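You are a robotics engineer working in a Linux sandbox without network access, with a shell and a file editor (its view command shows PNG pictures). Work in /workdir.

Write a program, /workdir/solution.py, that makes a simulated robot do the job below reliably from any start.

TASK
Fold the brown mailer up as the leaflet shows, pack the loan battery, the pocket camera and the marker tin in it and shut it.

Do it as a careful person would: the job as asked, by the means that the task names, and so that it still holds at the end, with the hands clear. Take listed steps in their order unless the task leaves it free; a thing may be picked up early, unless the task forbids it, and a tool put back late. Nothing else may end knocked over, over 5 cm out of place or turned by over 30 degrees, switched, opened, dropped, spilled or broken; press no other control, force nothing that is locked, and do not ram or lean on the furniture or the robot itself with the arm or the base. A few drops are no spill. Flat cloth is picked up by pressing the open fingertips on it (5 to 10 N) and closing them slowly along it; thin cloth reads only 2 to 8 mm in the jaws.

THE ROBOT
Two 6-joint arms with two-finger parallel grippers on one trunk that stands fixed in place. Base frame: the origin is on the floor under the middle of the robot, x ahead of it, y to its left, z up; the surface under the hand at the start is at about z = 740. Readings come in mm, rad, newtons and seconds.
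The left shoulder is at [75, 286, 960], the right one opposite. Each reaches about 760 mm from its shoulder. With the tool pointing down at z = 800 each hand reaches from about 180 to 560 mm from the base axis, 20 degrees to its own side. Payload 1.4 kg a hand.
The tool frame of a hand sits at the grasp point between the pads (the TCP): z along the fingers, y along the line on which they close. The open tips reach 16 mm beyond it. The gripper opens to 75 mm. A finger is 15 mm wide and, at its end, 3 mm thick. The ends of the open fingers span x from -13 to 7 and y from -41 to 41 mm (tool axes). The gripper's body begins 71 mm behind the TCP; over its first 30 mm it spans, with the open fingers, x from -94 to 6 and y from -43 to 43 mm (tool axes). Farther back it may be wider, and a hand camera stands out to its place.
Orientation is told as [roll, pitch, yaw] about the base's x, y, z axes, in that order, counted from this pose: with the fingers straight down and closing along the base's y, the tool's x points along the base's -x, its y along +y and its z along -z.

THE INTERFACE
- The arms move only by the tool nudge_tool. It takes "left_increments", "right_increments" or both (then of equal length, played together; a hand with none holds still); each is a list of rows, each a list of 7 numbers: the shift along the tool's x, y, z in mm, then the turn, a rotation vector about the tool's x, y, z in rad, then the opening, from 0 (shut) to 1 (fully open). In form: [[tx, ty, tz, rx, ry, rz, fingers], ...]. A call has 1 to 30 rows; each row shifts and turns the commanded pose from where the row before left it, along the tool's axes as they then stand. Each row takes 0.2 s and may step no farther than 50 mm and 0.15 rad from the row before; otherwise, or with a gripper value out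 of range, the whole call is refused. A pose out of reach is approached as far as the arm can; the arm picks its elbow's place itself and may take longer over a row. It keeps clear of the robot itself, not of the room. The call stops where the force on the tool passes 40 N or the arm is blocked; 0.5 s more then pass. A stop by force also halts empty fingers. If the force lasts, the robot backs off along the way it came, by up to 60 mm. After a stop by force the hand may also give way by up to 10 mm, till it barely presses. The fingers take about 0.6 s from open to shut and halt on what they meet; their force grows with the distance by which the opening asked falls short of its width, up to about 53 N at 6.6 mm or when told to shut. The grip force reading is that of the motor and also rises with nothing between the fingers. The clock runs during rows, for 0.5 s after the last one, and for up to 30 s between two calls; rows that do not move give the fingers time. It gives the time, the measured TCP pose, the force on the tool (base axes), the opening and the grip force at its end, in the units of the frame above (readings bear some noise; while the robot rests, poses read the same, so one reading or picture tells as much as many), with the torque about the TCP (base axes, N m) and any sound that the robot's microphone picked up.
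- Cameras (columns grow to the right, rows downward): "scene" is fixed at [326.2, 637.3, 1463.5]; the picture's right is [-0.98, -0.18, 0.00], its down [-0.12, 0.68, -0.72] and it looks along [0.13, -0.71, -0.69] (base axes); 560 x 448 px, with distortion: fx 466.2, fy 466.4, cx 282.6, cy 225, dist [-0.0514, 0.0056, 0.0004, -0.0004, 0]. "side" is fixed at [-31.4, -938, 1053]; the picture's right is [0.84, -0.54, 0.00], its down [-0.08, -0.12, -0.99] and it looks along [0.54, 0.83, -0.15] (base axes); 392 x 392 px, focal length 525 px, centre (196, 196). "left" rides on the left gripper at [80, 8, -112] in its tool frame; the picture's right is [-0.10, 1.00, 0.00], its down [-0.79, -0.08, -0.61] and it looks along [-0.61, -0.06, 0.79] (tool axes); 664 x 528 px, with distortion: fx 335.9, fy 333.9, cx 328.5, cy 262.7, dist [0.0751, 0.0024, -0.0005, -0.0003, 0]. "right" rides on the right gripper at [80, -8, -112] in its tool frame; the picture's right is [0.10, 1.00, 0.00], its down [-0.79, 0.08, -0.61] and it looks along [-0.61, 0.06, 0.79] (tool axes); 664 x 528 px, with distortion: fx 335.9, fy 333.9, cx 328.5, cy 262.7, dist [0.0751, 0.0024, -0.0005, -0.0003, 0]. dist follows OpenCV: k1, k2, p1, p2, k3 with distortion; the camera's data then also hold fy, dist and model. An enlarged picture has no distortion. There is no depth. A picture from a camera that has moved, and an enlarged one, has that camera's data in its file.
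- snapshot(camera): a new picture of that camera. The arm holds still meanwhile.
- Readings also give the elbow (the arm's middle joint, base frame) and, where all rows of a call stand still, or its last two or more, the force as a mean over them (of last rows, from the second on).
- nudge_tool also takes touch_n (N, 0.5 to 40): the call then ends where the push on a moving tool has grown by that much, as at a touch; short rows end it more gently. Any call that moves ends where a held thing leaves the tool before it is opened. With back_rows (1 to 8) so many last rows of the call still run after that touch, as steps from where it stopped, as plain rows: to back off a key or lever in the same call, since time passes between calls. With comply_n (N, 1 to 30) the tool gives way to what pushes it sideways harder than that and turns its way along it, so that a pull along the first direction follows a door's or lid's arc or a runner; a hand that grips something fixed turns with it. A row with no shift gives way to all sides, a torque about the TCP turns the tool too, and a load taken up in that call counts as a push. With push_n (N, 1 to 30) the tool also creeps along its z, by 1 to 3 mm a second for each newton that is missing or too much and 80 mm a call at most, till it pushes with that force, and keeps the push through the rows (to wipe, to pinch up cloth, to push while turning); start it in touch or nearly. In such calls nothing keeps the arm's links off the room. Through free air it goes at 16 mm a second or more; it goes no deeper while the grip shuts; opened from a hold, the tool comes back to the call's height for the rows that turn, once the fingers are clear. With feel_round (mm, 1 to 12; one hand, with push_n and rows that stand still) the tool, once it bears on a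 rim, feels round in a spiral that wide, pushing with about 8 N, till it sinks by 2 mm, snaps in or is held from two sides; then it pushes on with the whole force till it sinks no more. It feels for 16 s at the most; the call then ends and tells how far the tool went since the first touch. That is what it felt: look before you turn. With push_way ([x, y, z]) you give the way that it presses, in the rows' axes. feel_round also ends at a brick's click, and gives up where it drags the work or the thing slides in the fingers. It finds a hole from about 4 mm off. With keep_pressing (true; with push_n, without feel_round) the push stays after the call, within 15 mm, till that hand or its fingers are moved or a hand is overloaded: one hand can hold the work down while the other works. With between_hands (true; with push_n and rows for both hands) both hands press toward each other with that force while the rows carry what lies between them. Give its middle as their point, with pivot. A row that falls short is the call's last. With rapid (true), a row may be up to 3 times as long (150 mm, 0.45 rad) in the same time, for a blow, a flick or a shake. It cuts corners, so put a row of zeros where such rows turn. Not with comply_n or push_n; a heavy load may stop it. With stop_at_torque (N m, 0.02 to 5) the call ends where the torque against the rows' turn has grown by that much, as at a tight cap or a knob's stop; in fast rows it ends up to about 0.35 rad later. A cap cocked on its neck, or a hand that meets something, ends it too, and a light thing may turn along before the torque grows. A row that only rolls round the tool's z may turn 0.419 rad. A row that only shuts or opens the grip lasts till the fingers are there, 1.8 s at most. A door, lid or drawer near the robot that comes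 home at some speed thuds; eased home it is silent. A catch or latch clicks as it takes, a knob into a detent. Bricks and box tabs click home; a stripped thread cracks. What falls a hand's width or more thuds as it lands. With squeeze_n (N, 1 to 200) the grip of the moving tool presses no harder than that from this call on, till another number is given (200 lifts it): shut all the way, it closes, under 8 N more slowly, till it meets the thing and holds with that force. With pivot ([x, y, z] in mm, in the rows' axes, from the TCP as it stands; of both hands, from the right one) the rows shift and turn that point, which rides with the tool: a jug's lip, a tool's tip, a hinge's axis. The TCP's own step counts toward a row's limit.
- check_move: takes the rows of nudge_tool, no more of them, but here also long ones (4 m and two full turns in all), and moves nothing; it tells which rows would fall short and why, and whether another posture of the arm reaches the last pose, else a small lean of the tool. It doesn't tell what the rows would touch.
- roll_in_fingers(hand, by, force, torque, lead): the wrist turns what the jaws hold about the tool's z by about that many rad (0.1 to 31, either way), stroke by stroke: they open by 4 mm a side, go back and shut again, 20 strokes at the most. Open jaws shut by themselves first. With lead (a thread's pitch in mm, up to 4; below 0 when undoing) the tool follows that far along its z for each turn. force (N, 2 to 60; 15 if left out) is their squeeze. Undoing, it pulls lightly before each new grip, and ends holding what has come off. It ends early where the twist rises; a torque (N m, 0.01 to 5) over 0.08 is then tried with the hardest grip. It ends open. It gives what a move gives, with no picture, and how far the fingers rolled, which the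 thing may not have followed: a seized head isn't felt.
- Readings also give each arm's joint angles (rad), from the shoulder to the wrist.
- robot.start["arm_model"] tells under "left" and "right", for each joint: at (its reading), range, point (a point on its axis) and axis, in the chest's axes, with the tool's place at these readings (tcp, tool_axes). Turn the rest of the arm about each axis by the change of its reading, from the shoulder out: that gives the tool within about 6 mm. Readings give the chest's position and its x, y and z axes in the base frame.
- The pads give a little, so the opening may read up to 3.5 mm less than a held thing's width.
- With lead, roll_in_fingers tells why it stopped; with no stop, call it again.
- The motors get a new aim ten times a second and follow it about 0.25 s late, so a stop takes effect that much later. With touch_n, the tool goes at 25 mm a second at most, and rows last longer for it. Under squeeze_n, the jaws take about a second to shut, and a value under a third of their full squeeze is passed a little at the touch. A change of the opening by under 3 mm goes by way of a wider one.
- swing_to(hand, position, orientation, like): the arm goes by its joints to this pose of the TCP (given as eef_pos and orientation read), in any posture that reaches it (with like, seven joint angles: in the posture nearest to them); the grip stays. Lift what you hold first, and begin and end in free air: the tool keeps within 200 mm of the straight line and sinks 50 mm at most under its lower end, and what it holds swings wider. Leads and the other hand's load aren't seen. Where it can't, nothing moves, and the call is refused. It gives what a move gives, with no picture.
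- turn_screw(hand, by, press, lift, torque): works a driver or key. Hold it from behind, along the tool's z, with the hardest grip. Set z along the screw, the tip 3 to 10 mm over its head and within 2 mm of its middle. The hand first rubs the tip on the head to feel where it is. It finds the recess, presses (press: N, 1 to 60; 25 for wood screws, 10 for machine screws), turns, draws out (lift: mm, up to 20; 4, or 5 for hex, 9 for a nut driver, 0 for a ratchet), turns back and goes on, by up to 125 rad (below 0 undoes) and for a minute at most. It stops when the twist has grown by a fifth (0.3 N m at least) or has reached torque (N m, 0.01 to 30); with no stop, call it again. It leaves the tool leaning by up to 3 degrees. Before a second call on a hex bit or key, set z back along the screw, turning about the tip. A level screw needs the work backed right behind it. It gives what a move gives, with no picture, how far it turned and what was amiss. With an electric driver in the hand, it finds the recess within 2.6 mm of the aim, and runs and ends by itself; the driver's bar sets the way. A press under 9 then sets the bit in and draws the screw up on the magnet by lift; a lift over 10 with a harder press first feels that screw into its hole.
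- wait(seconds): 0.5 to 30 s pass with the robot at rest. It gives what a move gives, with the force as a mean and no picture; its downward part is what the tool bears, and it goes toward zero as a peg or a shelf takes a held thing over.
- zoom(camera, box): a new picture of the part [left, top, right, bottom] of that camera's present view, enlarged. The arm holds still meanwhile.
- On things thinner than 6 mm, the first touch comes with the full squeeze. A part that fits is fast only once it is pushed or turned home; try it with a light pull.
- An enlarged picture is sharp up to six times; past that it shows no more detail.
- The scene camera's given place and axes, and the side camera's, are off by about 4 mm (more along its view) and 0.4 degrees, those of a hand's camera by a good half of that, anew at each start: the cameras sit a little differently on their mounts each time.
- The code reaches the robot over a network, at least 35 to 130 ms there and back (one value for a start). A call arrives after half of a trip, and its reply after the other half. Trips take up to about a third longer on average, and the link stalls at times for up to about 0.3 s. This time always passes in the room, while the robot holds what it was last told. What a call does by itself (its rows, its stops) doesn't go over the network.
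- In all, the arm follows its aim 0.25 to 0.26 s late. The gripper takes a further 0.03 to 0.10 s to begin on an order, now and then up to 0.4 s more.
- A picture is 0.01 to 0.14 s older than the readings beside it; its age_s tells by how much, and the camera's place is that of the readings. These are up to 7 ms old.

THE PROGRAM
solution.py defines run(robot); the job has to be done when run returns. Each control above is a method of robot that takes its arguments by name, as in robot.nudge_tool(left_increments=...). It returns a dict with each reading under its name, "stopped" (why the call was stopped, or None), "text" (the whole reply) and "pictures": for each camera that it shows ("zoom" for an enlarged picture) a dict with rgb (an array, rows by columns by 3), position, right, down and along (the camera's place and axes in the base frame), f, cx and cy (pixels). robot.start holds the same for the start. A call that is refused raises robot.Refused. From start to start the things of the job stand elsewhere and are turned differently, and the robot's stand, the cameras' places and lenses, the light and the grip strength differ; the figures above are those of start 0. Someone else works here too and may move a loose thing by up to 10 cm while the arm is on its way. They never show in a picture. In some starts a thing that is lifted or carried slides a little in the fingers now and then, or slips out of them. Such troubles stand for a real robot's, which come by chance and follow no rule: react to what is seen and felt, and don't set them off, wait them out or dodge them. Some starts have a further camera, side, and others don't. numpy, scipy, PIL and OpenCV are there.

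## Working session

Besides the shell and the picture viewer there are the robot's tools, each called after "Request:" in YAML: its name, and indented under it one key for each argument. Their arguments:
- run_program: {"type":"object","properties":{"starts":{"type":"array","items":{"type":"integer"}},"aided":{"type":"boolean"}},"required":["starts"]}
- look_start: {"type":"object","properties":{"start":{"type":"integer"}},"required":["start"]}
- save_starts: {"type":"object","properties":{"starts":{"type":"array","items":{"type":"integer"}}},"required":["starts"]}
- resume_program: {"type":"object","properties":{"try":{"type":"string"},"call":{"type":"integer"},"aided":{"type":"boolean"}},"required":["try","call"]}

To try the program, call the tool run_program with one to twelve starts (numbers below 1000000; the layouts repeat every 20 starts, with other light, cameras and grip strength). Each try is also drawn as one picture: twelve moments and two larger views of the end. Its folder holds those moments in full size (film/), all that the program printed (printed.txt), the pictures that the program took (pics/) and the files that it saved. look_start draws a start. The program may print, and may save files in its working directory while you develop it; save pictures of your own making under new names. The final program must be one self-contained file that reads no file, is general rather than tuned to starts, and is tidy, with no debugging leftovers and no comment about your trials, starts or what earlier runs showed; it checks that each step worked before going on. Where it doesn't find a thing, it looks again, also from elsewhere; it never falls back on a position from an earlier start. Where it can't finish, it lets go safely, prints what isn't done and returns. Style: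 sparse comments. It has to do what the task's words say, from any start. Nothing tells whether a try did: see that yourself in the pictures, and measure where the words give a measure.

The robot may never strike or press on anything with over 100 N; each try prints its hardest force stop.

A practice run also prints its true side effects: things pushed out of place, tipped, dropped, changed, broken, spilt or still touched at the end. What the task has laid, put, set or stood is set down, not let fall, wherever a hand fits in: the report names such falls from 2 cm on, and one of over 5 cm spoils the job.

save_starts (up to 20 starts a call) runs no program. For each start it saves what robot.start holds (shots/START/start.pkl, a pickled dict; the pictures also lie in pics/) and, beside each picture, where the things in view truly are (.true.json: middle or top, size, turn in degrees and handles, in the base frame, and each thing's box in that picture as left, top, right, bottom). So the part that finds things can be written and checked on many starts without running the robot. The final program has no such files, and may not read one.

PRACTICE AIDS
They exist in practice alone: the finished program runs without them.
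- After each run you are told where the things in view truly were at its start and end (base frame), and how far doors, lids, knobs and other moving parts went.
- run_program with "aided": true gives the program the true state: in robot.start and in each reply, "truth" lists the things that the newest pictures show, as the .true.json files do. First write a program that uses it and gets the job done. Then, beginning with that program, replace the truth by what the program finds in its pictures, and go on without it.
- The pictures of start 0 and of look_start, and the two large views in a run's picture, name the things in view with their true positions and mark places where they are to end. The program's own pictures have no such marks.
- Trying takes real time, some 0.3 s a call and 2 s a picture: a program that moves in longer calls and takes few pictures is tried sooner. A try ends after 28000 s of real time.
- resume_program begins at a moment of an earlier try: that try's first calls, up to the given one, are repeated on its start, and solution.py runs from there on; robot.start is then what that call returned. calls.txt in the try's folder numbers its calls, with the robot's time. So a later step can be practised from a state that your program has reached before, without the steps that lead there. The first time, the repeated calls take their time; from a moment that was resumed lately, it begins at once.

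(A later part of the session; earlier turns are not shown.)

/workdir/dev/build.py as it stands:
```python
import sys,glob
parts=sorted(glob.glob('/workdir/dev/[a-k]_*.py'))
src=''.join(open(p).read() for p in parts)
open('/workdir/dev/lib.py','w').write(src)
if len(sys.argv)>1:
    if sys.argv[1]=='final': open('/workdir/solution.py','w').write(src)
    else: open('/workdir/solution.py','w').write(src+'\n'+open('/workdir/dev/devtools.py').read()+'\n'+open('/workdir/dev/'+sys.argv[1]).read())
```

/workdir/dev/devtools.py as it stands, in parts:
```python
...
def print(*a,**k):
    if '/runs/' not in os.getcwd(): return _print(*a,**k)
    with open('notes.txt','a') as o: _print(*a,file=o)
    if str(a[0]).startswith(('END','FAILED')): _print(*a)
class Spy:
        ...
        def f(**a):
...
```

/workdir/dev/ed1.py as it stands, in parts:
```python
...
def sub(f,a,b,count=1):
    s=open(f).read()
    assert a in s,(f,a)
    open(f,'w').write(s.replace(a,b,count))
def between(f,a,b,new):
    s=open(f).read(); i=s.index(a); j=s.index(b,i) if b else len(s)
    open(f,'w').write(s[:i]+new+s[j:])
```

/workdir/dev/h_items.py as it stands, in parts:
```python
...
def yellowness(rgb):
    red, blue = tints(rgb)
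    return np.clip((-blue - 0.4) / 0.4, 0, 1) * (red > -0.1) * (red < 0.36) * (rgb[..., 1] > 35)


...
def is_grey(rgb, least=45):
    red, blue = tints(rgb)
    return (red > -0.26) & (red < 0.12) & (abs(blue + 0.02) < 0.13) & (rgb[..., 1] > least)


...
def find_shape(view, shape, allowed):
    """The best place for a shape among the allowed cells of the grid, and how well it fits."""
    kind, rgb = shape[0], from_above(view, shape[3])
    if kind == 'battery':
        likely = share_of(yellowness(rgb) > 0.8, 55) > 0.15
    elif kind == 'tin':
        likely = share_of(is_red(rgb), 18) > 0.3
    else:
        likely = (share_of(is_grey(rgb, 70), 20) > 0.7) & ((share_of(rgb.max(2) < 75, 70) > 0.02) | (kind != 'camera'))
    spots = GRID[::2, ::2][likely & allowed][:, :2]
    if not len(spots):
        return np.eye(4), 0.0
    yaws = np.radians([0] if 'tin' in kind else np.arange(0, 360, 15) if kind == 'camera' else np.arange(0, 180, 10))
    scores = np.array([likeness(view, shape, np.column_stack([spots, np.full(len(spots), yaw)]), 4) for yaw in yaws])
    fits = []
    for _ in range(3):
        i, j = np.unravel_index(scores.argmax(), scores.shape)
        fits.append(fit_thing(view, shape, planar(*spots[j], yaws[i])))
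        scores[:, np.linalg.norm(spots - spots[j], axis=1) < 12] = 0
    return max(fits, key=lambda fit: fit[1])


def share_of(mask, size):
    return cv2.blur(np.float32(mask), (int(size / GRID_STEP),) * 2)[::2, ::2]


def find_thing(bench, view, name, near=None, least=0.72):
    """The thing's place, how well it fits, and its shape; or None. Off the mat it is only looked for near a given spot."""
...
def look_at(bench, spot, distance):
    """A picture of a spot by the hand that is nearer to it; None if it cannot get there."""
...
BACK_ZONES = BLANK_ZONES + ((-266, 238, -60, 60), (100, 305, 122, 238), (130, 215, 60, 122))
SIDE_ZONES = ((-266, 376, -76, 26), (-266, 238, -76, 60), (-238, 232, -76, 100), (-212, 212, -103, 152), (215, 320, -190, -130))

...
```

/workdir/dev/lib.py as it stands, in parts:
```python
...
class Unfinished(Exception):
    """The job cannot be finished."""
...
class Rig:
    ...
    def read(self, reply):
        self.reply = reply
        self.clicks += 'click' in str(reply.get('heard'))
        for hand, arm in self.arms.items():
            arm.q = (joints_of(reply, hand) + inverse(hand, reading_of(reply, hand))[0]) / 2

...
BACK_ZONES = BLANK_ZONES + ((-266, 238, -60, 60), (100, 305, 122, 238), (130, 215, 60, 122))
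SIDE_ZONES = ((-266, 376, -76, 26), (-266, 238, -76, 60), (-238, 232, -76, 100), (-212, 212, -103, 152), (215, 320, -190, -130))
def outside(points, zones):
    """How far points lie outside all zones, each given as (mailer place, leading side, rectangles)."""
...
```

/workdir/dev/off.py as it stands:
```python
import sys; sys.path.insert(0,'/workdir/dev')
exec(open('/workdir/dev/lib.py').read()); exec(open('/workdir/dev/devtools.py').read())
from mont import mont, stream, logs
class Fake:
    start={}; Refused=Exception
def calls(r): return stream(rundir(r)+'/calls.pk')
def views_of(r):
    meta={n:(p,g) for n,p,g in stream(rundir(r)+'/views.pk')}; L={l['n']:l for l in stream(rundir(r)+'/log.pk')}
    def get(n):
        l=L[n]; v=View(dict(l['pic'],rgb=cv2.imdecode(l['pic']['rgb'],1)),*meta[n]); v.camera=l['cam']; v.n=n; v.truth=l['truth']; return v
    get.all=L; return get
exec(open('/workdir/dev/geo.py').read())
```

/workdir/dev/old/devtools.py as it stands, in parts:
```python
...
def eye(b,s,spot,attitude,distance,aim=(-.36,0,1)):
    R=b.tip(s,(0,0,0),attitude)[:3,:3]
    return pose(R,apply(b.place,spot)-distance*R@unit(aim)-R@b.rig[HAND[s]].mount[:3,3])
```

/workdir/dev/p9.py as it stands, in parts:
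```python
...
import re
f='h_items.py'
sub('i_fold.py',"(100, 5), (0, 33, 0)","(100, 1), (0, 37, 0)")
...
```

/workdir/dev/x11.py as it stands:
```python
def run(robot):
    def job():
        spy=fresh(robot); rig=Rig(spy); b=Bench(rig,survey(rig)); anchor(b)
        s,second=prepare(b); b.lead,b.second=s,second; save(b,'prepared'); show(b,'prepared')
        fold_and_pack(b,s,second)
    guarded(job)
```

```bash
cd /workdir/dev; cat t15.py ed1.py; cat > p10.py <<'E'
from ed1 import sub, between
sub('h_items.py',"""        likely = (share_of(is_grey(rgb, 70), 20) > 0.7) & ((share_of(rgb.max(2) < 75, 70) > 0.02) | (kind != 'camera'))
""","""        likely = (share_of(is_grey(rgb, 70), 20) > 0.7) & ((share_of(rgb.max(2) < 75, 70) > 0.02) | (kind != 'camera'))
        likely &= share_of(yellowness(rgb) > 0.8, 48) < 0.12
""")
E
python3 p10.py; python3 build.py; (time python3 t15.py 60) 2>&1 | tail -40; F=1 A=280 python3 t15.py 59s5 | tail -30
```

```text
"""detector against truth on logged pictures"""
exec(open('/workdir/dev/off.py').read()); DRY=True
from mont import rundirs
class B: pass
stat={}
for r in [d.split('/')[-1].replace('_start','s') for x in sys.argv[1].split(',') for d in rundirs(x)]:
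    g=views_of(r); txt=open(rundir(r)+'/notes.txt').read(); seen=set()
    import re
    for n,name in re.findall(r'(\d+) (?:FOUND|MISSED) (\w+) (?:left|right)',txt):
        n=int(n)
        if (n,name) in seen or n<int(os.environ.get('A',0)): continue
        seen.add((n,name)); v=g(n); t=[x for x in v.truth if x['name']==TITEM[name]]
        b=B(); b.table=B(); b.table.edge=float(re.search(r'table ([\d.]+)',txt).group(1)); b.things={}; b.fallen={name} if os.environ.get('F') else set()
        b.things={k:planar(*x['centre'][:2],0) for k in TITEM for x in v.truth if x['name']==TITEM[k] and k!=name}
        t0=time.time(); f=_find(b,v,name)
        e=None if f is None or not t else np.linalg.norm(apply(f[0],[9*(name=='camera'),0,0])[:2]-t[0]['centre'][:2])
        key=(name,'miss' if f is None else 'false' if e is None or e>20 else 'ok'); stat[key]=stat.get(key,0)+1
        if key[1]!='ok' or f[2]!=THINGS[name][0] or t[0]['tilt']>20: print(r,n,key,None if f is None else (round(f[1],2),f[2],e and round(e),round(np.degrees(yaw_of(f[0])))),t and (t[0]['tilt'],v.project(np.array(t[0]['centre'])).round()),round(time.time()-t0,1))
print(stat)
import re
def sub(f,a,b,count=1):
    s=open(f).read()
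    assert a in s,(f,a)
    open(f,'w').write(s.replace(a,b,count))
def between(f,a,b,new):
    s=open(f).read(); i=s.index(a); j=s.index(b,i) if b else len(s)
    open(f,'w').write(s[:i]+new+s[j:])
060s10 44 ('battery', 'miss') None (0, array([580., 414.])) 0.0
060s10 38 ('tin', 'miss') None (0, array([123., 376.])) 0.0
060s11 44 ('battery', 'miss') None (0, array([549., 347.])) 0.1
060s11 38 ('tin', 'miss') None (0, array([ 40., 384.])) 0.0
060s11 44 ('tin', 'miss') None (0, array([247., 307.])) 0.0
060s11 222 ('camera', 'miss') None (90, array([240., 173.])) 0.1
060s11 224 ('camera', 'miss') None (90, array([267., 166.])) 0.2
060s11 227 ('camera', 'miss') None (90, array([327., 143.])) 0.2
060s11 229 ('camera', 'miss') None (90, array([265., 214.])) 0.2
060s11 233 ('camera', 'miss') None (90, array([ 35., 364.])) 0.2
060s14 38 ('camera', 'miss') None (3, array([ 40., 365.])) 0.3
060s14 53 ('camera', 'miss') None (3, array([223., 182.])) 0.2
060s14 57 ('camera', 'miss') None (3, array([235., 443.])) 0.1
060s14 59 ('camera', 'false') (np.float64(0.78), ('camera', 36, 36, 28), 464, -115) (3, array([-213.,  248.])) 0.2
060s14 74 ('camera', 'miss') None (3, array([224., 185.])) 0.2
060s14 78 ('camera', 'miss') None (3, array([237., 443.])) 0.2
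060s14 80 ('camera', 'false') (np.float64(0.77), ('camera', 36, 36, 28), 465, -113) (3, array([-219.,  245.])) 0.2
060s14 96 ('camera', 'miss') None (3, array([223., 182.])) 0.2
060s14 100 ('camera', 'miss') None (3, array([239., 440.])) 0.2
060s14 102 ('camera', 'false') (np.float64(0.76), ('camera', 36, 36, 28), 465, -110) (3, array([-223.,  241.])) 0.2
060s14 116 ('camera', 'miss') None (3, array([ 32., 127.])) 0.2
060s14 118 ('camera', 'miss') None (3, array([222., 183.])) 0.2
060s14 122 ('camera', 'miss') None (3, array([236., 442.])) 0.2
060s14 124 ('camera', 'false') (np.float64(0.77), ('camera', 36, 36, 28), 464, -115) (3, array([-218.,  245.])) 0.2
060s14 138 ('camera', 'miss') None (3, array([ 31., 129.])) 0.3
060s14 140 ('camera', 'miss') None (3, array([224., 183.])) 0.2
060s14 144 ('camera', 'miss') None (3, array([237., 440.])) 0.2
060s14 146 ('camera', 'false') (np.float64(0.77), ('camera', 36, 36, 28), 465, -116) (3, array([-217.,  246.])) 0.2
060s15 34 ('tin', 'miss') None (0, array([135., 342.])) 0.0
060s17 38 ('battery', 'miss') None (0, array([412., 309.])) 0.1
060s17 44 ('battery', 'miss') None (0, array([611., 384.])) 0.1
060s17 38 ('camera', 'miss') None (0, array([107., 420.])) 0.2
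060s17 44 ('camera', 'miss') None (0, array([238., 368.])) 0.2
060s19 38 ('camera', 'miss') None (0, array([ 20., 382.])) 0.2
060s19 44 ('camera', 'miss') None (0, array([224., 300.])) 0.3
{('battery', 'false'): 3, ('camera', 'miss'): 25, ('tin', 'ok'): 39, ('camera', 'false'): 7, ('battery', 'ok'): 31, ('camera', 'ok'): 48, ('tin', 'miss'): 8, ('battery', 'miss'): 8}

real	0m21.617s
user	0m20.813s
sys	0m1.353s
059s5 286 ('tin', 'ok') (np.float64(0.97), ('wheel', 46, 24, 46), 5, 4) (85, array([367., 192.])) 0.1
059s5 290 ('tin', 'ok') (np.float64(0.97), ('wheel', 46, 24, 46), 8, 3) (85, array([142., 168.])) 0.1
059s5 293 ('tin', 'ok') (np.float64(0.97), ('wheel', 46, 24, 46), 6, 4) (85, array([308., 159.])) 0.1
059s5 304 ('tin', 'false') (np.float64(0.83), ('wheel', 46, 24, 46), 224, 69) (85, array([435., 336.])) 0.1
059s5 306 ('tin', 'false') (np.float64(0.83), ('wheel', 46, 24, 46), 274, 78) (85, array([142., 242.])) 0.1
{('tin', 'ok'): 3, ('tin', 'false'): 2}
```

```bash
cd /workdir/dev; python3 mont.py 60s14:53,59 59s5:304,306 2 664
```

```text
4
```

View /workdir/pics/m.png

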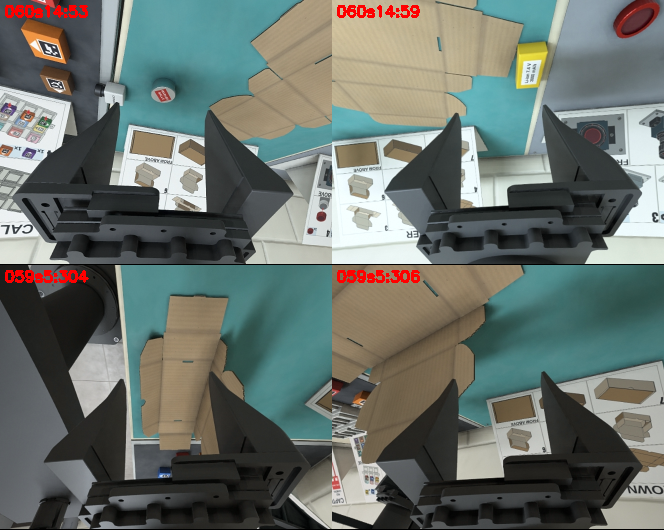

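```bash
cd /workdir/dev; sed -i 's/round(np.degrees(yaw_of(f\[0\])))),t and/round(np.degrees(yaw_of(f[0]))),v.project(f[0][:3,3]+f[2][3]*UP).round()),t and/' t15.py; python3 t15.py 60s14,60s3 | grep false;  F=1 A=280 python3 t15.py 59s5 | grep false
```

```text
060s14 59 ('camera', 'false') (np.float64(0.78), ('camera', 36, 36, 28), 464, -115, array([272., 260.])) (3, array([-213.,  248.])) 0.2
060s14 80 ('camera', 'false') (np.float64(0.77), ('camera', 36, 36, 28), 465, -113, array([271., 257.])) (3, array([-219.,  245.])) 0.2
060s14 102 ('camera', 'false') (np.float64(0.76), ('camera', 36, 36, 28), 465, -110, array([271., 255.])) (3, array([-223.,  241.])) 0.2
060s14 124 ('camera', 'false') (np.float64(0.77), ('camera', 36, 36, 28), 464, -115, array([272., 258.])) (3, array([-218.,  245.])) 0.2
060s14 146 ('camera', 'false') (np.float64(0.77), ('camera', 36, 36, 28), 465, -116, array([272., 259.])) (3, array([-217.,  246.])) 0.2
060s3 47 ('camera', 'false') (np.float64(0.79), ('camera', 36, 36, 28), 383, -33, array([454., 232.])) (0, array([ 109., -397.])) 0.3
{('battery', 'ok'): 5, ('camera', 'miss'): 13, ('camera', 'ok'): 8, ('tin', 'ok'): 6, ('camera', 'false'): 6, ('tin', 'miss'): 1}
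059s5 304 ('tin', 'false') (np.float64(0.83), ('wheel', 46, 24, 46), 224, 69, array([636., 263.])) (85, array([435., 336.])) 0.1
059s5 306 ('tin', 'false') (np.float64(0.83), ('wheel', 46, 24, 46), 274, 78, array([378., 259.])) (85, array([142., 242.])) 0.1
{('tin', 'ok'): 3, ('tin', 'false'): 2}
```

```bash
cd /workdir/dev; sed -i 's/^print(stat)/print(stat)\nfor k,x in sc.items(): print(k,np.sort(np.round(np.array(x)*100).astype(int)))/; s/^stat={}/stat={}; sc={}/' t15.py; python3 - <<'E'
s=open('/workdir/dev/t15.py').read()
s=s.replace("        if key[1]!='ok' or","        if f is not None: sc.setdefault(key,[]).append(f[1])\n        if key[1]!='ok' or")
open('/workdir/dev/t15.py','w').write(s)
E
python3 t15.py 60,59,58 | tail -12; python3 mont.py 60s3:47 60s14:44,47,72 2 900
```

```text
058s18 44 ('camera', 'miss') None (0, array([251., 290.])) 0.3
{('battery', 'false'): 7, ('camera', 'miss'): 58, ('tin', 'ok'): 122, ('camera', 'false'): 12, ('battery', 'ok'): 94, ('camera', 'ok'): 128, ('tin', 'miss'): 24, ('battery', 'miss'): 23}
('battery', 'false') [ 89  93  99  99 100 100 100]
('tin', 'ok') [ 78  79  80  83  83  91  92  94  96  96  96  96  96  96  96  96  99 100 100 100 100 100 100 100 100 100 100 100 100 100 100 100 100 100 100 100 100 100 100 100 100 100 100 100 100 100 100 100 100
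 100 100 100 100 100 100 100 100 100 100 100 100 100 100 100 100 100 100 100 100 100 100 100 100 100 100 100 100 100 100 100 100 100 100 100 100 100 100 100 100 100 100 100 100 100 100 100 100 100
 100 100 100 100 100 100 100 100 100 100 100 100 100 100 100 100 100 100 100 100 100 100 100 100]
('camera', 'false') [76 77 77 77 78 78 79 79 87 89 92 96]
('battery', 'ok') [ 72  73  76  76  76  77  77  77  77  78  78  81  84  85  85  85  86  86  86  87  87  87  87  87  87  88  88  89  89  90  90  90  90  90  91  91  91  91  91  92  92  93  93  94  94  94  95  95  95
  95  95  96  96  96  97  97  97  97  97  98  99  99  99  99  99  99  99  99  99 100 100 100 100 100 100 100 100 100 100 100 100 100 100 100 100 100 100 100 100 100 100 100 100 100]
('camera', 'ok') [ 72  74  74  75  77  77  79  81  82  82  82  82  83  83  83  83  84  84  85  86  86  86  87  87  87  87  87  88  88  89  89  89  89  89  89  89  89  90  90  91  92  93  94  94  95  95  96  96  96
  96  96  97  97  97  98  98  98  99  99  99  99  99 100 100 100 100 100 100 100 100 100 100 100 100 100 100 100 100 100 100 100 100 100 100 100 100 100 100 100 100 100 100 100 100 100 100 100 100
 100 100 100 100 100 100 100 100 100 100 100 100 100 100 100 100 100 100 100 100 100 100 100 100 100 100 100 100 100 100]
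4
```

View /workdir/pics/m.png

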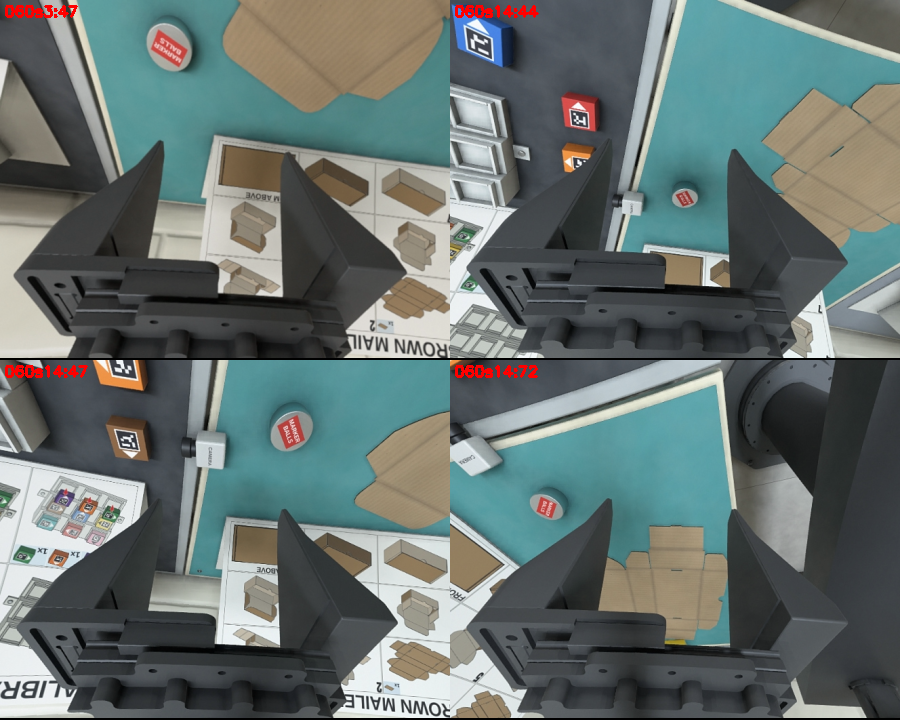

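```bash
cd /workdir/dev; cat > p11.py <<'E'
from ed1 import sub, between
between('h_items.py',"            for _ in range(2):\n                view = look_at","        bench.fallen.add(name)\n    raise Unfinished('the ' + name + ' was not found')","""            for again in range(3):
                view = look_at(bench, spot, distance)
                found = None if view is None else find_thing(bench, view, name, last, least)
                if found is None:
                    break
                off = np.linalg.norm(found[0][:2, 3] - spot[:2])
                if off < 10 or found[1] > 0.84 and (off < 45 or again):
                    bench.things[name], _, bench.shapes[name] = found
                    return
                spot, distance = found[0][:3, 3], 220 + 50 * (off < 45)
""")
E
python3 p11.py; python3 build.py; cat dry.py; (time S=-1 python3 dry.py 405 3 -90 4) 2>&1 | tail -30
```

```text
"""python3 dry.py xc yc yaw lim [draw calls]: runs the folding without the robot and lists tight clearances"""
import sys; exec(open("/workdir/dev/off.py").read())
DRY=True; LOG=[]; LIM=6; LOW=np.full((200,260),999.); QUIET=False; SKIP=('table',)
def play(self,paths,**o):
    n=max(map(len,paths.values())); b=BENCH[0]; worst={}; line=sys._getframe(1); names=[]
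    while line: names.append(line.f_code.co_name); line=line.f_back
    for i in range(n):
        for h,p in paths.items(): self[h].row(*p[min(i,len(p)-1)]); self[h].q=self[h].aim
        if i%2==0 or i==n-1:
            hands={h:(self[h].target,self[h].grip) for h in HANDS}
            for h in paths:
                Q=apply(inv(b.place),cloud(h,*hands[h])[0]); Q=Q[(Q[:,2]<90)&(abs(Q[:,0])<640)&(abs(Q[:,1])<490)]
                np.minimum.at(LOW,(np.int32(Q[:,1]/5+100),np.int32(Q[:,0]/5+130)),Q[:,2])
            for k,(d,w) in clear(hands,b.place,b.angles,getattr(b,'edge',None),LIM).items():
                if w=='tip' or (k[0] not in [h[0] for h in paths] and k!='arms'): continue
                if QUIET and not any(x in k for x in QUIET): continue
                if d<worst.get(k,(99,))[0]: worst[k]=(d,f'{w}@{i}')
    if BEHIND and len(paths)==1:
        ang,fixed=BEHIND[-1]; h=[x for x in HANDS if x not in paths][0]
        for k,(d,w) in clear({h:hands[h]},b.place@inv(panel_frames(ang)[fixed]),{**b.angles,**ang},None,LIM+4).items():
            if w!='tip' and k[2:] not in('table','reach','shelf') and not QUIET: worst['HELD '+k]=(d,w)
    BEHIND.clear()
    LOG.append((hands,b.place,dict(b.angles)))
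    if worst: print(len(LOG)-1,'<'.join(x for x in names[:5] if x not in('move','go','run','<module>','<lambda>','ensure','_inspect')),n,ctext(worst))
    self.rows=getattr(self,'rows',0)+n+3; self.clicks+=1
BEHIND=[]; _behind=Bench.behind
def behind(self,s,panel,angles,spot,att,force=0.,fixed='base',face=-1):
    BEHIND.append((angles,fixed)); return _behind(self,s,panel,angles,spot,att,force,fixed,face)
Bench.behind=behind
def wait(self,s): self.rows+=s*5
Rig.settle=lambda s,h:None; Rig.play=play; Rig.wait=wait; Rig.width=lambda s,h:max(1.5,75*s[h].grip)
def drybench(xc,yc,yaw=-90):
    st=pickle.load(open('/workdir/shots/7/start.pkl','rb')); Fake.start=st; rig=Rig(Fake()); b=Bench(rig,planar(xc,yc,np.radians(yaw))); b.edge=xc-(150 if xc<410 else 100)
    for h in HANDS: rig[h].aim=rig[h].q=rig[h].solve(parked(h))[0]; rig[h].command=parked(h)
    return b
if __name__=='__main__':
    b=drybench(*map(float,sys.argv[1:4])); LIM=float(sys.argv[4])
    if LIM<0: LIM=-LIM; QUIET=('reach','shelf','leaflet','arms')
    sd=int(os.environ.get('S',1)); b.inspect(); fold_back(b,sd); b.home=planar(max(405,min(b.place[0,3],417)),b.place[1,3],-np.pi/2); b.edge=b.place[0,3]-(150 if b.place[0,3]<410 else 100); b.angles['top'+MARK[-sd]]=21
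    fold_front_and_ears(b,sd); b.angles.update(front=88,back=88); fold_sides(b,sd); np.save('low.npy',LOW); b.inspect(); shut(b,sd)
    print(len(LOG),'calls',b.rig.rows*.2,'s')
    if len(sys.argv)>5: sheet([draw(*LOG[i],label=str(i),size=360,span=560) for i in eval(sys.argv[5])],4)
141 clamp<fold_wing 2 r:front=3(finger@0)
146 bend_wing 15 l:wing-=-1(finger@4)
152 fold_wing 12 l:wing-=-1(finger@11)
153 fold_wing<shut 8 l:wing-=-1(finger@2) l:tuck=0(finger@4)
154 fold_wing 7 l:wing-=-1(finger@0)
155 shift<fold_wing 3 l:wing-=4(finger@0)
157 unclamp<shut 3 r:front=3(finger@0)
158 shift<unclamp<shut 4 r:front=3(finger@0)
161 bring<clamp<fold_wing 4 l:front=3(finger@3)
162 grasp<clamp<fold_wing 6 l:front=3(finger@0)
163 clamp<fold_wing 2 l:front=3(finger@0)
168 bend_wing 15 r:wing+=-1(finger@4)
174 fold_wing 12 r:wing+=-1(finger@8)
175 fold_wing<shut 8 r:wing+=-1(finger@2) r:tuck=0(finger@4)
176 fold_wing 7 r:wing+=-1(finger@0)
177 shift<fold_wing 3 r:wing+=4(finger@0)
182 fold_tuck 19 r:reach=-7(@18)
183 fold_tuck 9 r:reach=-7(@0)
186 unclamp<shut 3 l:front=3(finger@0)
187 shift<unclamp<shut 4 l:front=3(finger@0)
191 shut_lid 25 r:tuck=2(finger@10)
195 shut_lid<shut 6 l:lid=-1(finger@2) l:wing-=-1(finger@2)
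196 shut_lid<shut 6 l:wing-=0(finger@4) l:tuck=-1(finger@2) l:lid=-1(finger@5)
197 shut_lid<shut 5 l:tuck=-1(finger@0) l:lid=-1(finger@4) l:wing-=4(finger@4)
199 press_lid<shut_lid 12 l:tuck=-1(finger@11) l:lid=-1(finger@11)
203 calls 621.2 s

real	0m10.064s
user	0m10.151s
sys	0m0.056s
```

```bash
cd /workdir/dev; python3 - <<'E'
import numpy as np
exec(open('/workdir/dev/lib.py').read())
L=np.load('low.npy'); v,u=np.mgrid[:200,:260]; P=np.stack([(u-130)*5+2.5,(v-100)*5+2.5,0*u],-1).astype(float)
o=outside(P,[(np.eye(4),-1,BACK_ZONES+SIDE_ZONES)])
for z in (30,38,45):
    m=(L<z)&(o>0); print(z,m.sum(), o[m].max() if m.any() else None, [tuple(p[:2]) for p in P[m&(o>5)][::6]])
E
python3 build.py x11.py; mkdir -p old/v61; cp [a-k]_*.py old/v61/
```

```text
30 41 19.5 [(np.float64(62.5), np.float64(-122.5)), (np.float64(77.5), np.float64(-117.5)), (np.float64(77.5), np.float64(-112.5)), (np.float64(-182.5), np.float64(247.5))]
38 107 59.75366097570926 [(np.float64(217.5), np.float64(-162.5)), (np.float64(-77.5), np.float64(-152.5)), (np.float64(-117.5), np.float64(-147.5)), (np.float64(62.5), np.float64(-127.5)), (np.float64(67.5), np.float64(-122.5)), (np.float64(57.5), np.float64(-117.5)), (np.float64(87.5), np.float64(-117.5)), (np.float64(77.5), np.float64(-112.5)), (np.float64(-257.5), np.float64(62.5)), (np.float64(257.5), np.float64(77.5)), (np.float64(-197.5), np.float64(247.5)), (np.float64(-157.5), np.float64(247.5))]
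45 315 65.3490627323759 [(np.float64(222.5), np.float64(-167.5)), (np.float64(92.5), np.float64(-157.5)), (np.float64(-327.5), np.float64(-152.5)), (np.float64(-92.5), np.float64(-152.5)), (np.float64(107.5), np.float64(-152.5)), (np.float64(-82.5), np.float64(-147.5)), (np.float64(-117.5), np.float64(-142.5)), (np.float64(57.5), np.float64(-137.5)), (np.float64(52.5), np.float64(-132.5)), (np.float64(127.5), np.float64(-132.5)), (np.float64(62.5), np.float64(-127.5)), (np.float64(97.5), np.float64(-127.5)), (np.float64(52.5), np.float64(-122.5)), (np.float64(82.5), np.float64(-122.5)), (np.float64(227.5), np.float64(-122.5)), (np.float64(77.5), np.float64(-117.5)), (np.float64(-137.5), np.float64(-112.5)), (np.float64(77.5), np.float64(-112.5)), (np.float64(177.5), np.float64(-112.5)), (np.float64(-272.5), np.float64(32.5)), (np.float64(-252.5), np.float64(37.5)), (np.float64(-282.5), np.float64(47.5)), (np.float64(272.5), np.float64(47.5)), (np.float64(-257.5), np.float64(62.5)), (np.float64(252.5), np.float64(67.5)), (np.float64(272.5), np.float64(72.5)), (np.float64(277.5), np.float64(82.5)), (np.float64(-237.5), np.float64(107.5)), (np.float64(-222.5), np.float64(112.5)), (np.float64(237.5), np.float64(117.5)), (np.float64(217.5), np.float64(132.5)), (np.float64(227.5), np.float64(142.5)), (np.float64(197.5), np.float64(157.5)), (np.float64(-312.5), np.float64(162.5)), (np.float64(202.5), np.float64(167.5)), (np.float64(-197.5), np.float64(247.5)), (np.float64(-157.5), np.float64(247.5))]
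```

```bash
cd /workdir/dev; sed -i 's/(-212, 212, -103, 152), (215, 320, -190, -130))/(-212, 212, -103, 152), (215, 320, -190, -130),\n              (-95, 95, -130, -103))/' h_items.py; python3 build.py x11.py; cp [a-k]_*.py old/v61/
```

```text
(no output)
```

Request:
run_program:
  starts: [20,21,23,24,25,27,29,31,33,34,35,39]
  aided: true

```text
start 20: the program ran to its end; ended at 1056 s after 543 calls; force stops 0; side effects: none; picture: runs/061_start20/film.png
truly, at the start (base frame, mm): brown mailer middle [390.0, -20.0, 741.0], turned -114.0 degrees; loan battery middle [453.0, 262.0, 753.0], turned 76.0 degrees; brown mailer inside top [393.0, -22.0, 742.0], turned -114.0 degrees; pocket camera middle [675.0, -287.0, 754.0], turned 141.0 degrees; marker tin middle [509.0, -238.0, 752.0], turned -87.0 degrees; brown mailer front wall middle [319.0, 11.0, 741.0], turned to 0.0 degrees (shut 90.0, open 0.0); brown mailer left front ear middle [367.0, 116.0, 741.0], turned to -0.0 degrees (shut 90.0, open 0.0); brown mailer right inner wall middle [318.0, -183.0, 741.0], turned to 0.0 degrees (shut 90.0, open 0.0); brown mailer left outer wall middle [439.0, 92.0, 741.0], turned to -0.0 degrees (shut 90.0, open 0.0); brown mailer right wall top middle [329.0, -158.0, 741.0], turned to -0.0 degrees (shut 90.0, open 0.0); brown mailer right outer wall middle [341.0, -132.0, 741.0], turned to -0.0 degrees (shut 90.0, open 0.0); brown mailer left wall top middle [450.0, 118.0, 741.0], turned to -0.0 degrees (shut 90.0, open 0.0); brown mailer right back ear middle [412.0, -156.0, 741.0], turned to 0.0 degrees (shut 90.0, open 0.0); brown mailer left inner wall middle [461.0, 143.0, 741.0], turned to 0.0 degrees (shut 90.0, open 0.0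); brown mailer right front ear middle [274.0, -96.0, 741.0], turned to -0.0 degrees (shut 90.0, open 0.0); brown mailer back wall middle [460.0, -51.0, 741.0], turned to -0.0 degrees (shut 90.0, open 0.0)
truly, at the end (base frame, mm): brown mailer middle [425.0, 33.0, 741.0], turned -84.0 degrees; loan battery middle [423.0, 92.0, 755.0], turned 4.0 degrees; brown mailer inside top [429.0, 33.0, 742.0], turned -84.0 degrees; pocket camera middle [431.0, -25.0, 756.0], turned -80.0 degrees; marker tin middle [431.0, 34.0, 754.0], turned -77.0 degrees; brown mailer tuck flap middle [369.0, 26.0, 848.0], turned to 34.4 degrees (shut 90.0, open 0.0); brown mailer left lid wing middle [412.0, 118.0, 806.0], turned to 92.8 degrees (shut 90.0, open 0.0); brown mailer right lid wing middle [431.0, -54.0, 806.0], turned to 92.6 degrees (shut 90.0, open 0.0); brown mailer left wall top middle [414.0, 126.0, 793.0], turned to 91.4 degrees (shut 90.0, open 0.0); brown mailer right wall top middle [435.0, -60.0, 793.0], turned to 91.3 degrees (shut 90.0, open 0.0); brown mailer left front ear middle [385.0, 122.0, 766.0], turned to 89.4 degrees (shut 90.0, open 0.0); brown mailer right front ear middle [405.0, -64.0, 766.0], turned to 89.4 degrees (shut 90.0, open 0.0); brown mailer lid middle [433.0, 34.0, 821.0], turned to 54.9 degrees (shut 90.0, open 0.0); brown mailer left outer wall middle [414.0, 128.0, 767.0], turned to 89.5 degrees (shut 90.0, open 0.0); brown mailer left inner wall middle [415.0, 123.0, 768.0], turned to 87.8 degrees (shut 90.0, open 0.0); brown mailer right outer wall middle [436.0, -63.0, 767.0], turned to 89.5 degrees (shut 90.0, open 0.0)
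truly, parts that move: brown mailer front wall turns from 90 (shut) to 0 (open) degrees: 0 at the start, 0 to 150 on the way, 87.5 at the end; brown mailer left front ear turns from 90 (shut) to 0 (open) degrees: -0 at the start, -21.5 to 146.1 on the way, 89.4 at the end; brown mailer right inner wall turns from 90 (shut) to 0 (open) degrees: 0 at the start, -0.7 to 107.4 on the way, 87.9 at the end; brown mailer left outer wall turns from 90 (shut) to 0 (open) degrees: -0 at the start, -0 to 90.5 on the way, 89.5 at the end; brown mailer right wall top turns from 90 (shut) to 0 (open) degrees: -0 at the start, -0.2 to 101.6 on the way, 91.3 at the end; brown mailer right outer wall turns from 90 (shut) to 0 (open) degrees: -0 at the start, -1 to 90.5 on the way, 89.5 at the end; brown mailer left wall top turns from 90 (shut) to 0 (open) degrees: -0 at the start, -0.4 to 100.2 on the way, 91.4 at the end; brown mailer right back ear turns from 90 (shut) to 0 (open) degrees: 0 at the start, -15.5 to 147.8 on the way, 89.5 at the end
FAILED could not lower the lid ensure<shut<fold_and_pack<job<guarded
END t 1056.2 calls 543 cpu 24

start 21: the program ran to its end; ended at 1011 s after 508 calls; force stops 0; side effects: none; picture: runs/061_start21/film.png
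truly, at the start (base frame, mm): brown mailer middle [422.0, -41.0, 741.0], turned -99.0 degrees; loan battery middle [448.0, 295.0, 753.0], turned 28.0 degrees; brown mailer inside top [426.0, -42.0, 742.0], turned -99.0 degrees; pocket camera middle [475.0, -259.0, 754.0], turned 62.0 degrees; marker tin middle [634.0, -215.0, 752.0], turned 43.0 degrees; marker block middle [409.0, -495.0, 752.0], turned 82.0 degrees; brown mailer left front ear middle [365.0, 85.0, 741.0], turned to -0.0 degrees (shut 90.0, open 0.0); marker block middle [409.0, -595.0, 752.0], turned 6.0 degrees; brown mailer front wall middle [346.0, -29.0, 741.0], turned to 0.0 degrees (shut 90.0, open 0.0); brown mailer left outer wall middle [440.0, 80.0, 741.0], turned to -0.0 degrees (shut 90.0, open 0.0); brown mailer left wall top middle [445.0, 108.0, 741.0], turned to -0.0 degrees (shut 90.0, open 0.0); marker block middle [464.0, -395.0, 752.0], turned 96.0 degrees; brown mailer left inner wall middle [449.0, 135.0, 741.0], turned to 0.0 degrees (shut 90.0, open 0.0); marker block middle [409.0, -695.0, 752.0], turned -6.0 degrees; brown mailer right front ear middle [330.0, -144.0, 741.0], turned to -0.0 degrees (shut 90.0, open 0.0); brown mailer left back ear middle [514.0, 62.0, 741.0], turned to 0.0 degrees (shut 90.0, open 0.0)
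truly, at the end (base frame, mm): brown mailer middle [415.0, 29.0, 741.0], turned -92.0 degrees; loan battery middle [420.0, 85.0, 755.0], turned -5.0 degrees; brown mailer inside top [419.0, 29.0, 742.0], turned -92.0 degrees; pocket camera middle [415.0, -34.0, 756.0], turned 89.0 degrees; marker tin middle [422.0, 25.0, 754.0], turned 42.0 degrees; brown mailer tuck flap middle [390.0, 30.0, 863.0], turned to 73.3 degrees (shut 90.0, open 0.0); brown mailer right lid wing middle [422.0, -58.0, 822.0], turned to 93.3 degrees (shut 90.0, open 0.0); brown mailer left lid wing middle [429.0, 115.0, 821.0], turned to 93.0 degrees (shut 90.0, open 0.0); brown mailer right wall top middle [411.0, -65.0, 793.0], turned to 87.3 degrees (shut 90.0, open 0.0); brown mailer left wall top middle [419.0, 122.0, 793.0], turned to 87.1 degrees (shut 90.0, open 0.0); brown mailer left front ear middle [387.0, 124.0, 768.0], turned to 89.4 degrees (shut 90.0, open 0.0); brown mailer right front ear middle [379.0, -64.0, 768.0], turned to 89.4 degrees (shut 90.0, open 0.0); brown mailer lid middle [442.0, 28.0, 832.0], turned to 44.5 degrees (shut 90.0, open 0.0); brown mailer right outer wall middle [411.0, -67.0, 767.0], turned to 89.4 degrees (shut 90.0, open 0.0); brown mailer right inner wall middle [411.0, -62.0, 768.0], turned to 91.9 degrees (shut 90.0, open 0.0); brown mailer left inner wall middle [419.0, 120.0, 768.0], turned to 92.0 degrees (shut 90.0, open 0.0)
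truly, parts that move: brown mailer left front ear turns from 90 (shut) to 0 (open) degrees: -0 at the start, -14.2 to 143.9 on the way, 89.4 at the end; brown mailer front wall turns from 90 (shut) to 0 (open) degrees: 0 at the start, 0 to 147.8 on the way, 83.2 at the end; brown mailer left outer wall turns from 90 (shut) to 0 (open) degrees: -0 at the start, -0.1 to 90.5 on the way, 89.4 at the end; brown mailer left wall top turns from 90 (shut) to 0 (open) degrees: -0 at the start, -0.1 to 98 on the way, 87.1 at the end; brown mailer left inner wall turns from 90 (shut) to 0 (open) degrees: 0 at the start, 0 to 109.6 on the way, 92 at the end; brown mailer right front ear turns from 90 (shut) to 0 (open) degrees: -0 at the start, -14.2 to 145.4 on the way, 89.4 at the end; brown mailer left back ear turns from 90 (shut) to 0 (open) degrees: 0 at the start, -13.3 to 149.6 on the way, 89.4 at the end; brown mailer right inner wall turns from 90 (shut) to 0 (open) degrees: 0 at the start, 0 to 107.8 on the way, 91.9 at the end
FAILED could not lower the lid ensure<shut<fold_and_pack<job<guarded
END t 1010.3 calls 508 cpu 18

start 23: the program ran to its end; ended at 1364 s after 604 calls; force stops 0; side effects: none; picture: runs/061_start23/film.png
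truly, at the start (base frame, mm): brown mailer middle [335.0, -80.0, 741.0], turned -114.0 degrees; loan battery middle [407.0, 199.0, 753.0], turned -57.0 degrees; brown mailer inside top [339.0, -81.0, 742.0], turned -114.0 degrees; pocket camera middle [372.0, -340.0, 754.0], turned -53.0 degrees; marker tin middle [532.0, -304.0, 752.0], turned -113.0 degrees; brown mailer left front ear middle [313.0, 57.0, 741.0], turned to -0.0 degrees (shut 90.0, open 0.0); brown mailer front wall middle [265.0, -48.0, 741.0], turned to 0.0 degrees (shut 90.0, open 0.0); brown mailer left outer wall middle [385.0, 32.0, 741.0], turned to -0.0 degrees (shut 90.0, open 0.0); brown mailer right inner wall middle [263.0, -242.0, 741.0], turned to -0.0 degrees (shut 90.0, open 0.0); brown mailer right wall top middle [274.0, -217.0, 741.0], turned to -0.0 degrees (shut 90.0, open 0.0); brown mailer left wall top middle [396.0, 58.0, 741.0], turned to -0.0 degrees (shut 90.0, open 0.0); brown mailer right outer wall middle [285.0, -191.0, 741.0], turned to -0.0 degrees (shut 90.0, open 0.0); brown mailer right back ear middle [357.0, -216.0, 741.0], turned to 0.0 degrees (shut 90.0, open 0.0); brown mailer left inner wall middle [408.0, 83.0, 741.0], turned to -0.0 degrees (shut 90.0, open 0.0); brown mailer right front ear middle [219.0, -154.0, 741.0], turned to -0.0 degrees (shut 90.0, open 0.0); brown mailer right lid wing middle [433.0, -240.0, 741.0], turned to 0.0 degrees (shut 90.0, open 0.0)
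truly, at the end (base frame, mm): brown mailer middle [411.0, -8.0, 741.0], turned -94.0 degrees; loan battery middle [424.0, 47.0, 755.0], turned -3.0 degrees; brown mailer inside top [415.0, -8.0, 742.0], turned -94.0 degrees; pocket camera middle [402.0, -68.0, 756.0], turned -98.0 degrees; marker tin middle [415.0, -10.0, 754.0], turned -117.0 degrees; brown mailer right wall top middle [405.0, -102.0, 793.0], turned to 88.9 degrees (shut 90.0, open 0.0); brown mailer left wall top middle [418.0, 85.0, 793.0], turned to 90.2 degrees (shut 90.0, open 0.0); brown mailer right lid wing middle [402.0, -94.0, 780.0], turned to 92.5 degrees (shut 90.0, open 0.0); brown mailer left lid wing middle [414.0, 79.0, 780.0], turned to 92.5 degrees (shut 90.0, open 0.0); brown mailer right front ear middle [373.0, -99.0, 768.0], turned to 89.4 degrees (shut 90.0, open 0.0); brown mailer left front ear middle [386.0, 87.0, 768.0], turned to 89.4 degrees (shut 90.0, open 0.0); brown mailer right outer wall middle [405.0, -104.0, 767.0], turned to 89.5 degrees (shut 90.0, open 0.0); brown mailer right inner wall middle [405.0, -99.0, 768.0], turned to 90.3 degrees (shut 90.0, open 0.0); brown mailer left inner wall middle [418.0, 82.0, 768.0], turned to 89.0 degrees (shut 90.0, open 0.0); brown mailer left outer wall middle [418.0, 88.0, 767.0], turned to 89.5 degrees (shut 90.0, open 0.0); brown mailer lid middle [411.0, -8.0, 799.0], turned to 82.0 degrees (shut 90.0, open 0.0)
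truly, parts that move: brown mailer left front ear turns from 90 (shut) to 0 (open) degrees: -0 at the start, -24.5 to 144.7 on the way, 89.4 at the end; brown mailer front wall turns from 90 (shut) to 0 (open) degrees: 0 at the start, 0 to 151 on the way, 83.9 at the end; brown mailer left outer wall turns from 90 (shut) to 0 (open) degrees: -0 at the start, -0.1 to 90.5 on the way, 89.5 at the end; brown mailer right inner wall turns from 90 (shut) to 0 (open) degrees: -0 at the start, -0 to 107.7 on the way, 90.3 at the end; brown mailer right wall top turns from 90 (shut) to 0 (open) degrees: -0 at the start, -0.1 to 100.6 on the way, 88.9 at the end; brown mailer left wall top turns from 90 (shut) to 0 (open) degrees: -0 at the start, -0.1 to 100.7 on the way, 90.2 at the end; brown mailer right outer wall turns from 90 (shut) to 0 (open) degrees: -0 at the start, -0.5 to 90.5 on the way, 89.5 at the end; brown mailer right back ear turns from 90 (shut) to 0 (open) degrees: 0 at the start, -15.7 to 152.2 on the way, 89.5 at the end
FAILED could not shut the lid ensure<shut<fold_and_pack<job<guarded
END t 1363.6 calls 604 cpu 22

start 24: the program ran to its end; ended at 1462 s after 668 calls; force stops 0; side effects: none; picture: runs/061_start24/film.png
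truly, at the start (base frame, mm): brown mailer middle [379.0, 39.0, 741.0], turned 132.0 degrees; loan battery middle [504.0, 325.0, 753.0], turned -26.0 degrees; brown mailer inside top [376.0, 36.0, 742.0], turned 132.0 degrees; pocket camera middle [469.0, -196.0, 754.0], turned -169.0 degrees; marker tin middle [398.0, -228.0, 752.0], turned 127.0 degrees; brown mailer left lid wing middle [336.0, -144.0, 741.0], turned to 0.0 degrees (shut 90.0, open 0.0); brown mailer lid middle [266.0, -63.0, 741.0], turned to -0.0 degrees (shut 90.0, open 0.0); brown mailer left back ear middle [400.0, -97.0, 741.0], turned to 0.0 degrees (shut 90.0, open 0.0); brown mailer back wall middle [322.0, -13.0, 741.0], turned to -0.0 degrees (shut 90.0, open 0.0); brown mailer tuck flap middle [212.0, -112.0, 741.0], turned to -0.0 degrees (shut 90.0, open 0.0); brown mailer left outer wall middle [461.0, -52.0, 741.0], turned to -0.0 degrees (shut 90.0, open 0.0); imager lens middle [444.0, 585.0, 832.0], turned -90.0 degrees; brown mailer left wall top middle [480.0, -73.0, 741.0], turned to -0.0 degrees (shut 90.0, open 0.0); brown mailer right lid wing middle [193.0, 15.0, 741.0], turned to 0.0 degrees (shut 90.0, open 0.0); brown mailer left inner wall middle [498.0, -93.0, 741.0], turned to -0.0 degrees (shut 90.0, open 0.0); brown mailer right back ear middle [246.0, 74.0, 741.0], turned to 0.0 degrees (shut 90.0, open 0.0)
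truly, at the end (base frame, mm): brown mailer middle [370.0, 9.0, 741.0], turned -76.0 degrees; loan battery middle [354.0, 73.0, 755.0], turned 14.0 degrees; brown mailer inside top [374.0, 10.0, 742.0], turned -76.0 degrees; pocket camera middle [384.0, -39.0, 756.0], turned 104.0 degrees; marker tin middle [368.0, 17.0, 754.0], turned 125.0 degrees; brown mailer tuck flap middle [322.0, -3.0, 859.0], turned to -5.9 degrees (shut 90.0, open 0.0); brown mailer left lid wing middle [349.0, 94.0, 804.0], turned to 89.5 degrees (shut 90.0, open 0.0); brown mailer left wall top middle [348.0, 100.0, 793.0], turned to 89.3 degrees (shut 90.0, open 0.0); brown mailer right lid wing middle [390.0, -76.0, 804.0], turned to 92.0 degrees (shut 90.0, open 0.0); brown mailer right wall top middle [392.0, -83.0, 793.0], turned to 91.5 degrees (shut 90.0, open 0.0); brown mailer left front ear middle [317.0, 92.0, 768.0], turned to 89.4 degrees (shut 90.0, open 0.0); brown mailer left outer wall middle [347.0, 102.0, 767.0], turned to 89.4 degrees (shut 90.0, open 0.0); brown mailer left inner wall middle [348.0, 97.0, 768.0], turned to 89.9 degrees (shut 90.0, open 0.0); brown mailer right front ear middle [361.0, -90.0, 768.0], turned to 89.4 degrees (shut 90.0, open 0.0); brown mailer lid middle [381.0, 11.0, 819.0], turned to 61.7 degrees (shut 90.0, open 0.0); brown mailer left back ear middle [377.0, 107.0, 767.0], turned to 89.4 degrees (shut 90.0, open 0.0)
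truly, parts that move: brown mailer left lid wing turns from 90 (shut) to 0 (open) degrees: 0 at the start, -12.7 to 172 on the way, 89.5 at the end; brown mailer lid turns from 90 (shut) to 0 (open) degrees: -0 at the start, -0.8 to 98.2 on the way, 61.7 at the end; brown mailer left back ear turns from 90 (shut) to 0 (open) degrees: 0 at the start, -17.7 to 149.9 on the way, 89.4 at the end; brown mailer back wall turns from 90 (shut) to 0 (open) degrees: -0 at the start, -0.5 to 92.1 on the way, 86.7 at the end; brown mailer tuck flap turns from 90 (shut) to 0 (open) degrees: -0 at the start, -55.9 to 116.1 on the way, -5.9 at the end; brown mailer left outer wall turns from 90 (shut) to 0 (open) degrees: -0 at the start, -0 to 90.5 on the way, 89.4 at the end; brown mailer left wall top turns from 90 (shut) to 0 (open) degrees: -0 at the start, -0.1 to 100.5 on the way, 89.3 at the end; brown mailer right lid wing turns from 90 (shut) to 0 (open) degrees: 0 at the start, -1.3 to 172 on the way, 92 at the end
FAILED could not shut the lid ensure<shut<fold_and_pack<job<guarded
END t 1461.9 calls 668 cpu 33

start 25: the program ran to its end; ended at 1158 s after 567 calls; force stops 0; side effects: none; picture: runs/061_start25/film.png
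truly, at the start (base frame, mm): brown mailer middle [405.0, 183.0, 741.0], turned 145.0 degrees; loan battery middle [399.0, 390.0, 753.0], turned -133.0 degrees; brown mailer inside top [403.0, 180.0, 742.0], turned 145.0 degrees; pocket camera middle [551.0, -106.0, 754.0], turned -3.0 degrees; marker tin middle [467.0, -110.0, 752.0], turned 22.0 degrees; marker block middle [359.0, -395.0, 752.0], turned 82.0 degrees; marker block middle [359.0, -495.0, 752.0], turned 6.0 degrees; marker block middle [414.0, -295.0, 752.0], turned 96.0 degrees; brown mailer right wall top middle [282.0, 270.0, 741.0], turned to -0.0 degrees (shut 90.0, open 0.0); brown mailer right outer wall middle [306.0, 253.0, 741.0], turned to -0.0 degrees (shut 90.0, open 0.0); brown mailer right inner wall middle [260.0, 286.0, 741.0], turned to -0.0 degrees (shut 90.0, open 0.0); brown mailer right front ear middle [354.0, 311.0, 741.0], turned to -0.0 degrees (shut 90.0, open 0.0); brown mailer right back ear middle [268.0, 188.0, 741.0], turned to 0.0 degrees (shut 90.0, open 0.0); marker block middle [359.0, -595.0, 752.0], turned -6.0 degrees; marker block middle [494.0, -295.0, 752.0], turned -174.0 degrees; brown mailer front wall middle [449.0, 246.0, 741.0], turned to 0.0 degrees (shut 90.0, open 0.0)
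truly, at the end (base frame, mm): brown mailer middle [425.0, 38.0, 741.0], turned -86.0 degrees; loan battery middle [425.0, 96.0, 755.0], turned -180.0 degrees; brown mailer inside top [429.0, 38.0, 742.0], turned -86.0 degrees; pocket camera middle [427.0, -23.0, 756.0], turned -85.0 degrees; marker tin middle [429.0, 36.0, 754.0], turned -70.0 degrees; brown mailer tuck flap middle [370.0, 34.0, 853.0], turned to 21.9 degrees (shut 90.0, open 0.0); brown mailer left lid wing middle [415.0, 124.0, 806.0], turned to 93.4 degrees (shut 90.0, open 0.0); brown mailer right lid wing middle [428.0, -49.0, 806.0], turned to 92.9 degrees (shut 90.0, open 0.0); brown mailer left wall top middle [419.0, 132.0, 793.0], turned to 90.3 degrees (shut 90.0, open 0.0); brown mailer right wall top middle [432.0, -56.0, 793.0], turned to 91.0 degrees (shut 90.0, open 0.0); brown mailer left front ear middle [387.0, 129.0, 768.0], turned to 89.4 degrees (shut 90.0, open 0.0); brown mailer right front ear middle [401.0, -58.0, 768.0], turned to 89.4 degrees (shut 90.0, open 0.0); brown mailer lid middle [434.0, 39.0, 821.0], turned to 55.0 degrees (shut 90.0, open 0.0); brown mailer left outer wall middle [418.0, 134.0, 767.0], turned to 89.5 degrees (shut 90.0, open 0.0); brown mailer left inner wall middle [419.0, 129.0, 768.0], turned to 88.8 degrees (shut 90.0, open 0.0); brown mailer right outer wall middle [432.0, -58.0, 767.0], turned to 89.5 degrees (shut 90.0, open 0.0)
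truly, parts that move: brown mailer right wall top turns from 90 (shut) to 0 (open) degrees: -0 at the start, -0.1 to 100.9 on the way, 91 at the end; brown mailer right outer wall turns from 90 (shut) to 0 (open) degrees: -0 at the start, -0.1 to 90.5 on the way, 89.5 at the end; brown mailer right inner wall turns from 90 (shut) to 0 (open) degrees: -0 at the start, -0 to 106.9 on the way, 88.2 at the end; brown mailer right front ear turns from 90 (shut) to 0 (open) degrees: -0 at the start, -26.3 to 145.9 on the way, 89.4 at the end; brown mailer right back ear turns from 90 (shut) to 0 (open) degrees: 0 at the start, -14.7 to 149.5 on the way, 89.5 at the end; brown mailer front wall turns from 90 (shut) to 0 (open) degrees: 0 at the start, 0 to 151.6 on the way, 83.9 at the end; brown mailer right lid wing turns from 90 (shut) to 0 (open) degrees: 0 at the start, -1.3 to 172 on the way, 92.9 at the end; brown mailer back wall turns from 90 (shut) to 0 (open) degrees: -0 at the start, -0.5 to 92.1 on the way, 91.5 at the end
FAILED could not lower the lid ensure<shut<fold_and_pack<job<guarded
END t 1157.7 calls 567 cpu 25

start 27: the program ran to its end; ended at 991 s after 506 calls; force stops 0; side effects: none; picture: runs/061_start27/film.png
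truly, at the start (base frame, mm): brown mailer middle [395.0, -2.0, 741.0], turned -111.0 degrees; loan battery middle [515.0, 233.0, 753.0], turned 94.0 degrees; brown mailer inside top [398.0, -3.0, 742.0], turned -111.0 degrees; pocket camera middle [550.0, -244.0, 754.0], turned 24.0 degrees; marker tin middle [474.0, -214.0, 752.0], turned -76.0 degrees; marker block middle [359.0, -595.0, 752.0], turned 6.0 degrees; marker block middle [359.0, -495.0, 752.0], turned 82.0 degrees; brown mailer front wall middle [323.0, 26.0, 741.0], turned to 0.0 degrees (shut 90.0, open 0.0); brown mailer left front ear middle [366.0, 133.0, 741.0], turned to -0.0 degrees (shut 90.0, open 0.0); brown mailer left outer wall middle [439.0, 112.0, 741.0], turned to -0.0 degrees (shut 90.0, open 0.0); brown mailer left wall top middle [449.0, 138.0, 741.0], turned to -0.0 degrees (shut 90.0, open 0.0); marker block middle [359.0, -695.0, 752.0], turned -6.0 degrees; brown mailer left inner wall middle [459.0, 164.0, 741.0], turned to 0.0 degrees (shut 90.0, open 0.0); brown mailer right front ear middle [283.0, -82.0, 741.0], turned to -0.0 degrees (shut 90.0, open 0.0); brown mailer left back ear middle [507.0, 79.0, 741.0], turned to 0.0 degrees (shut 90.0, open 0.0); brown mailer back wall middle [467.0, -30.0, 741.0], turned to -0.0 degrees (shut 90.0, open 0.0)
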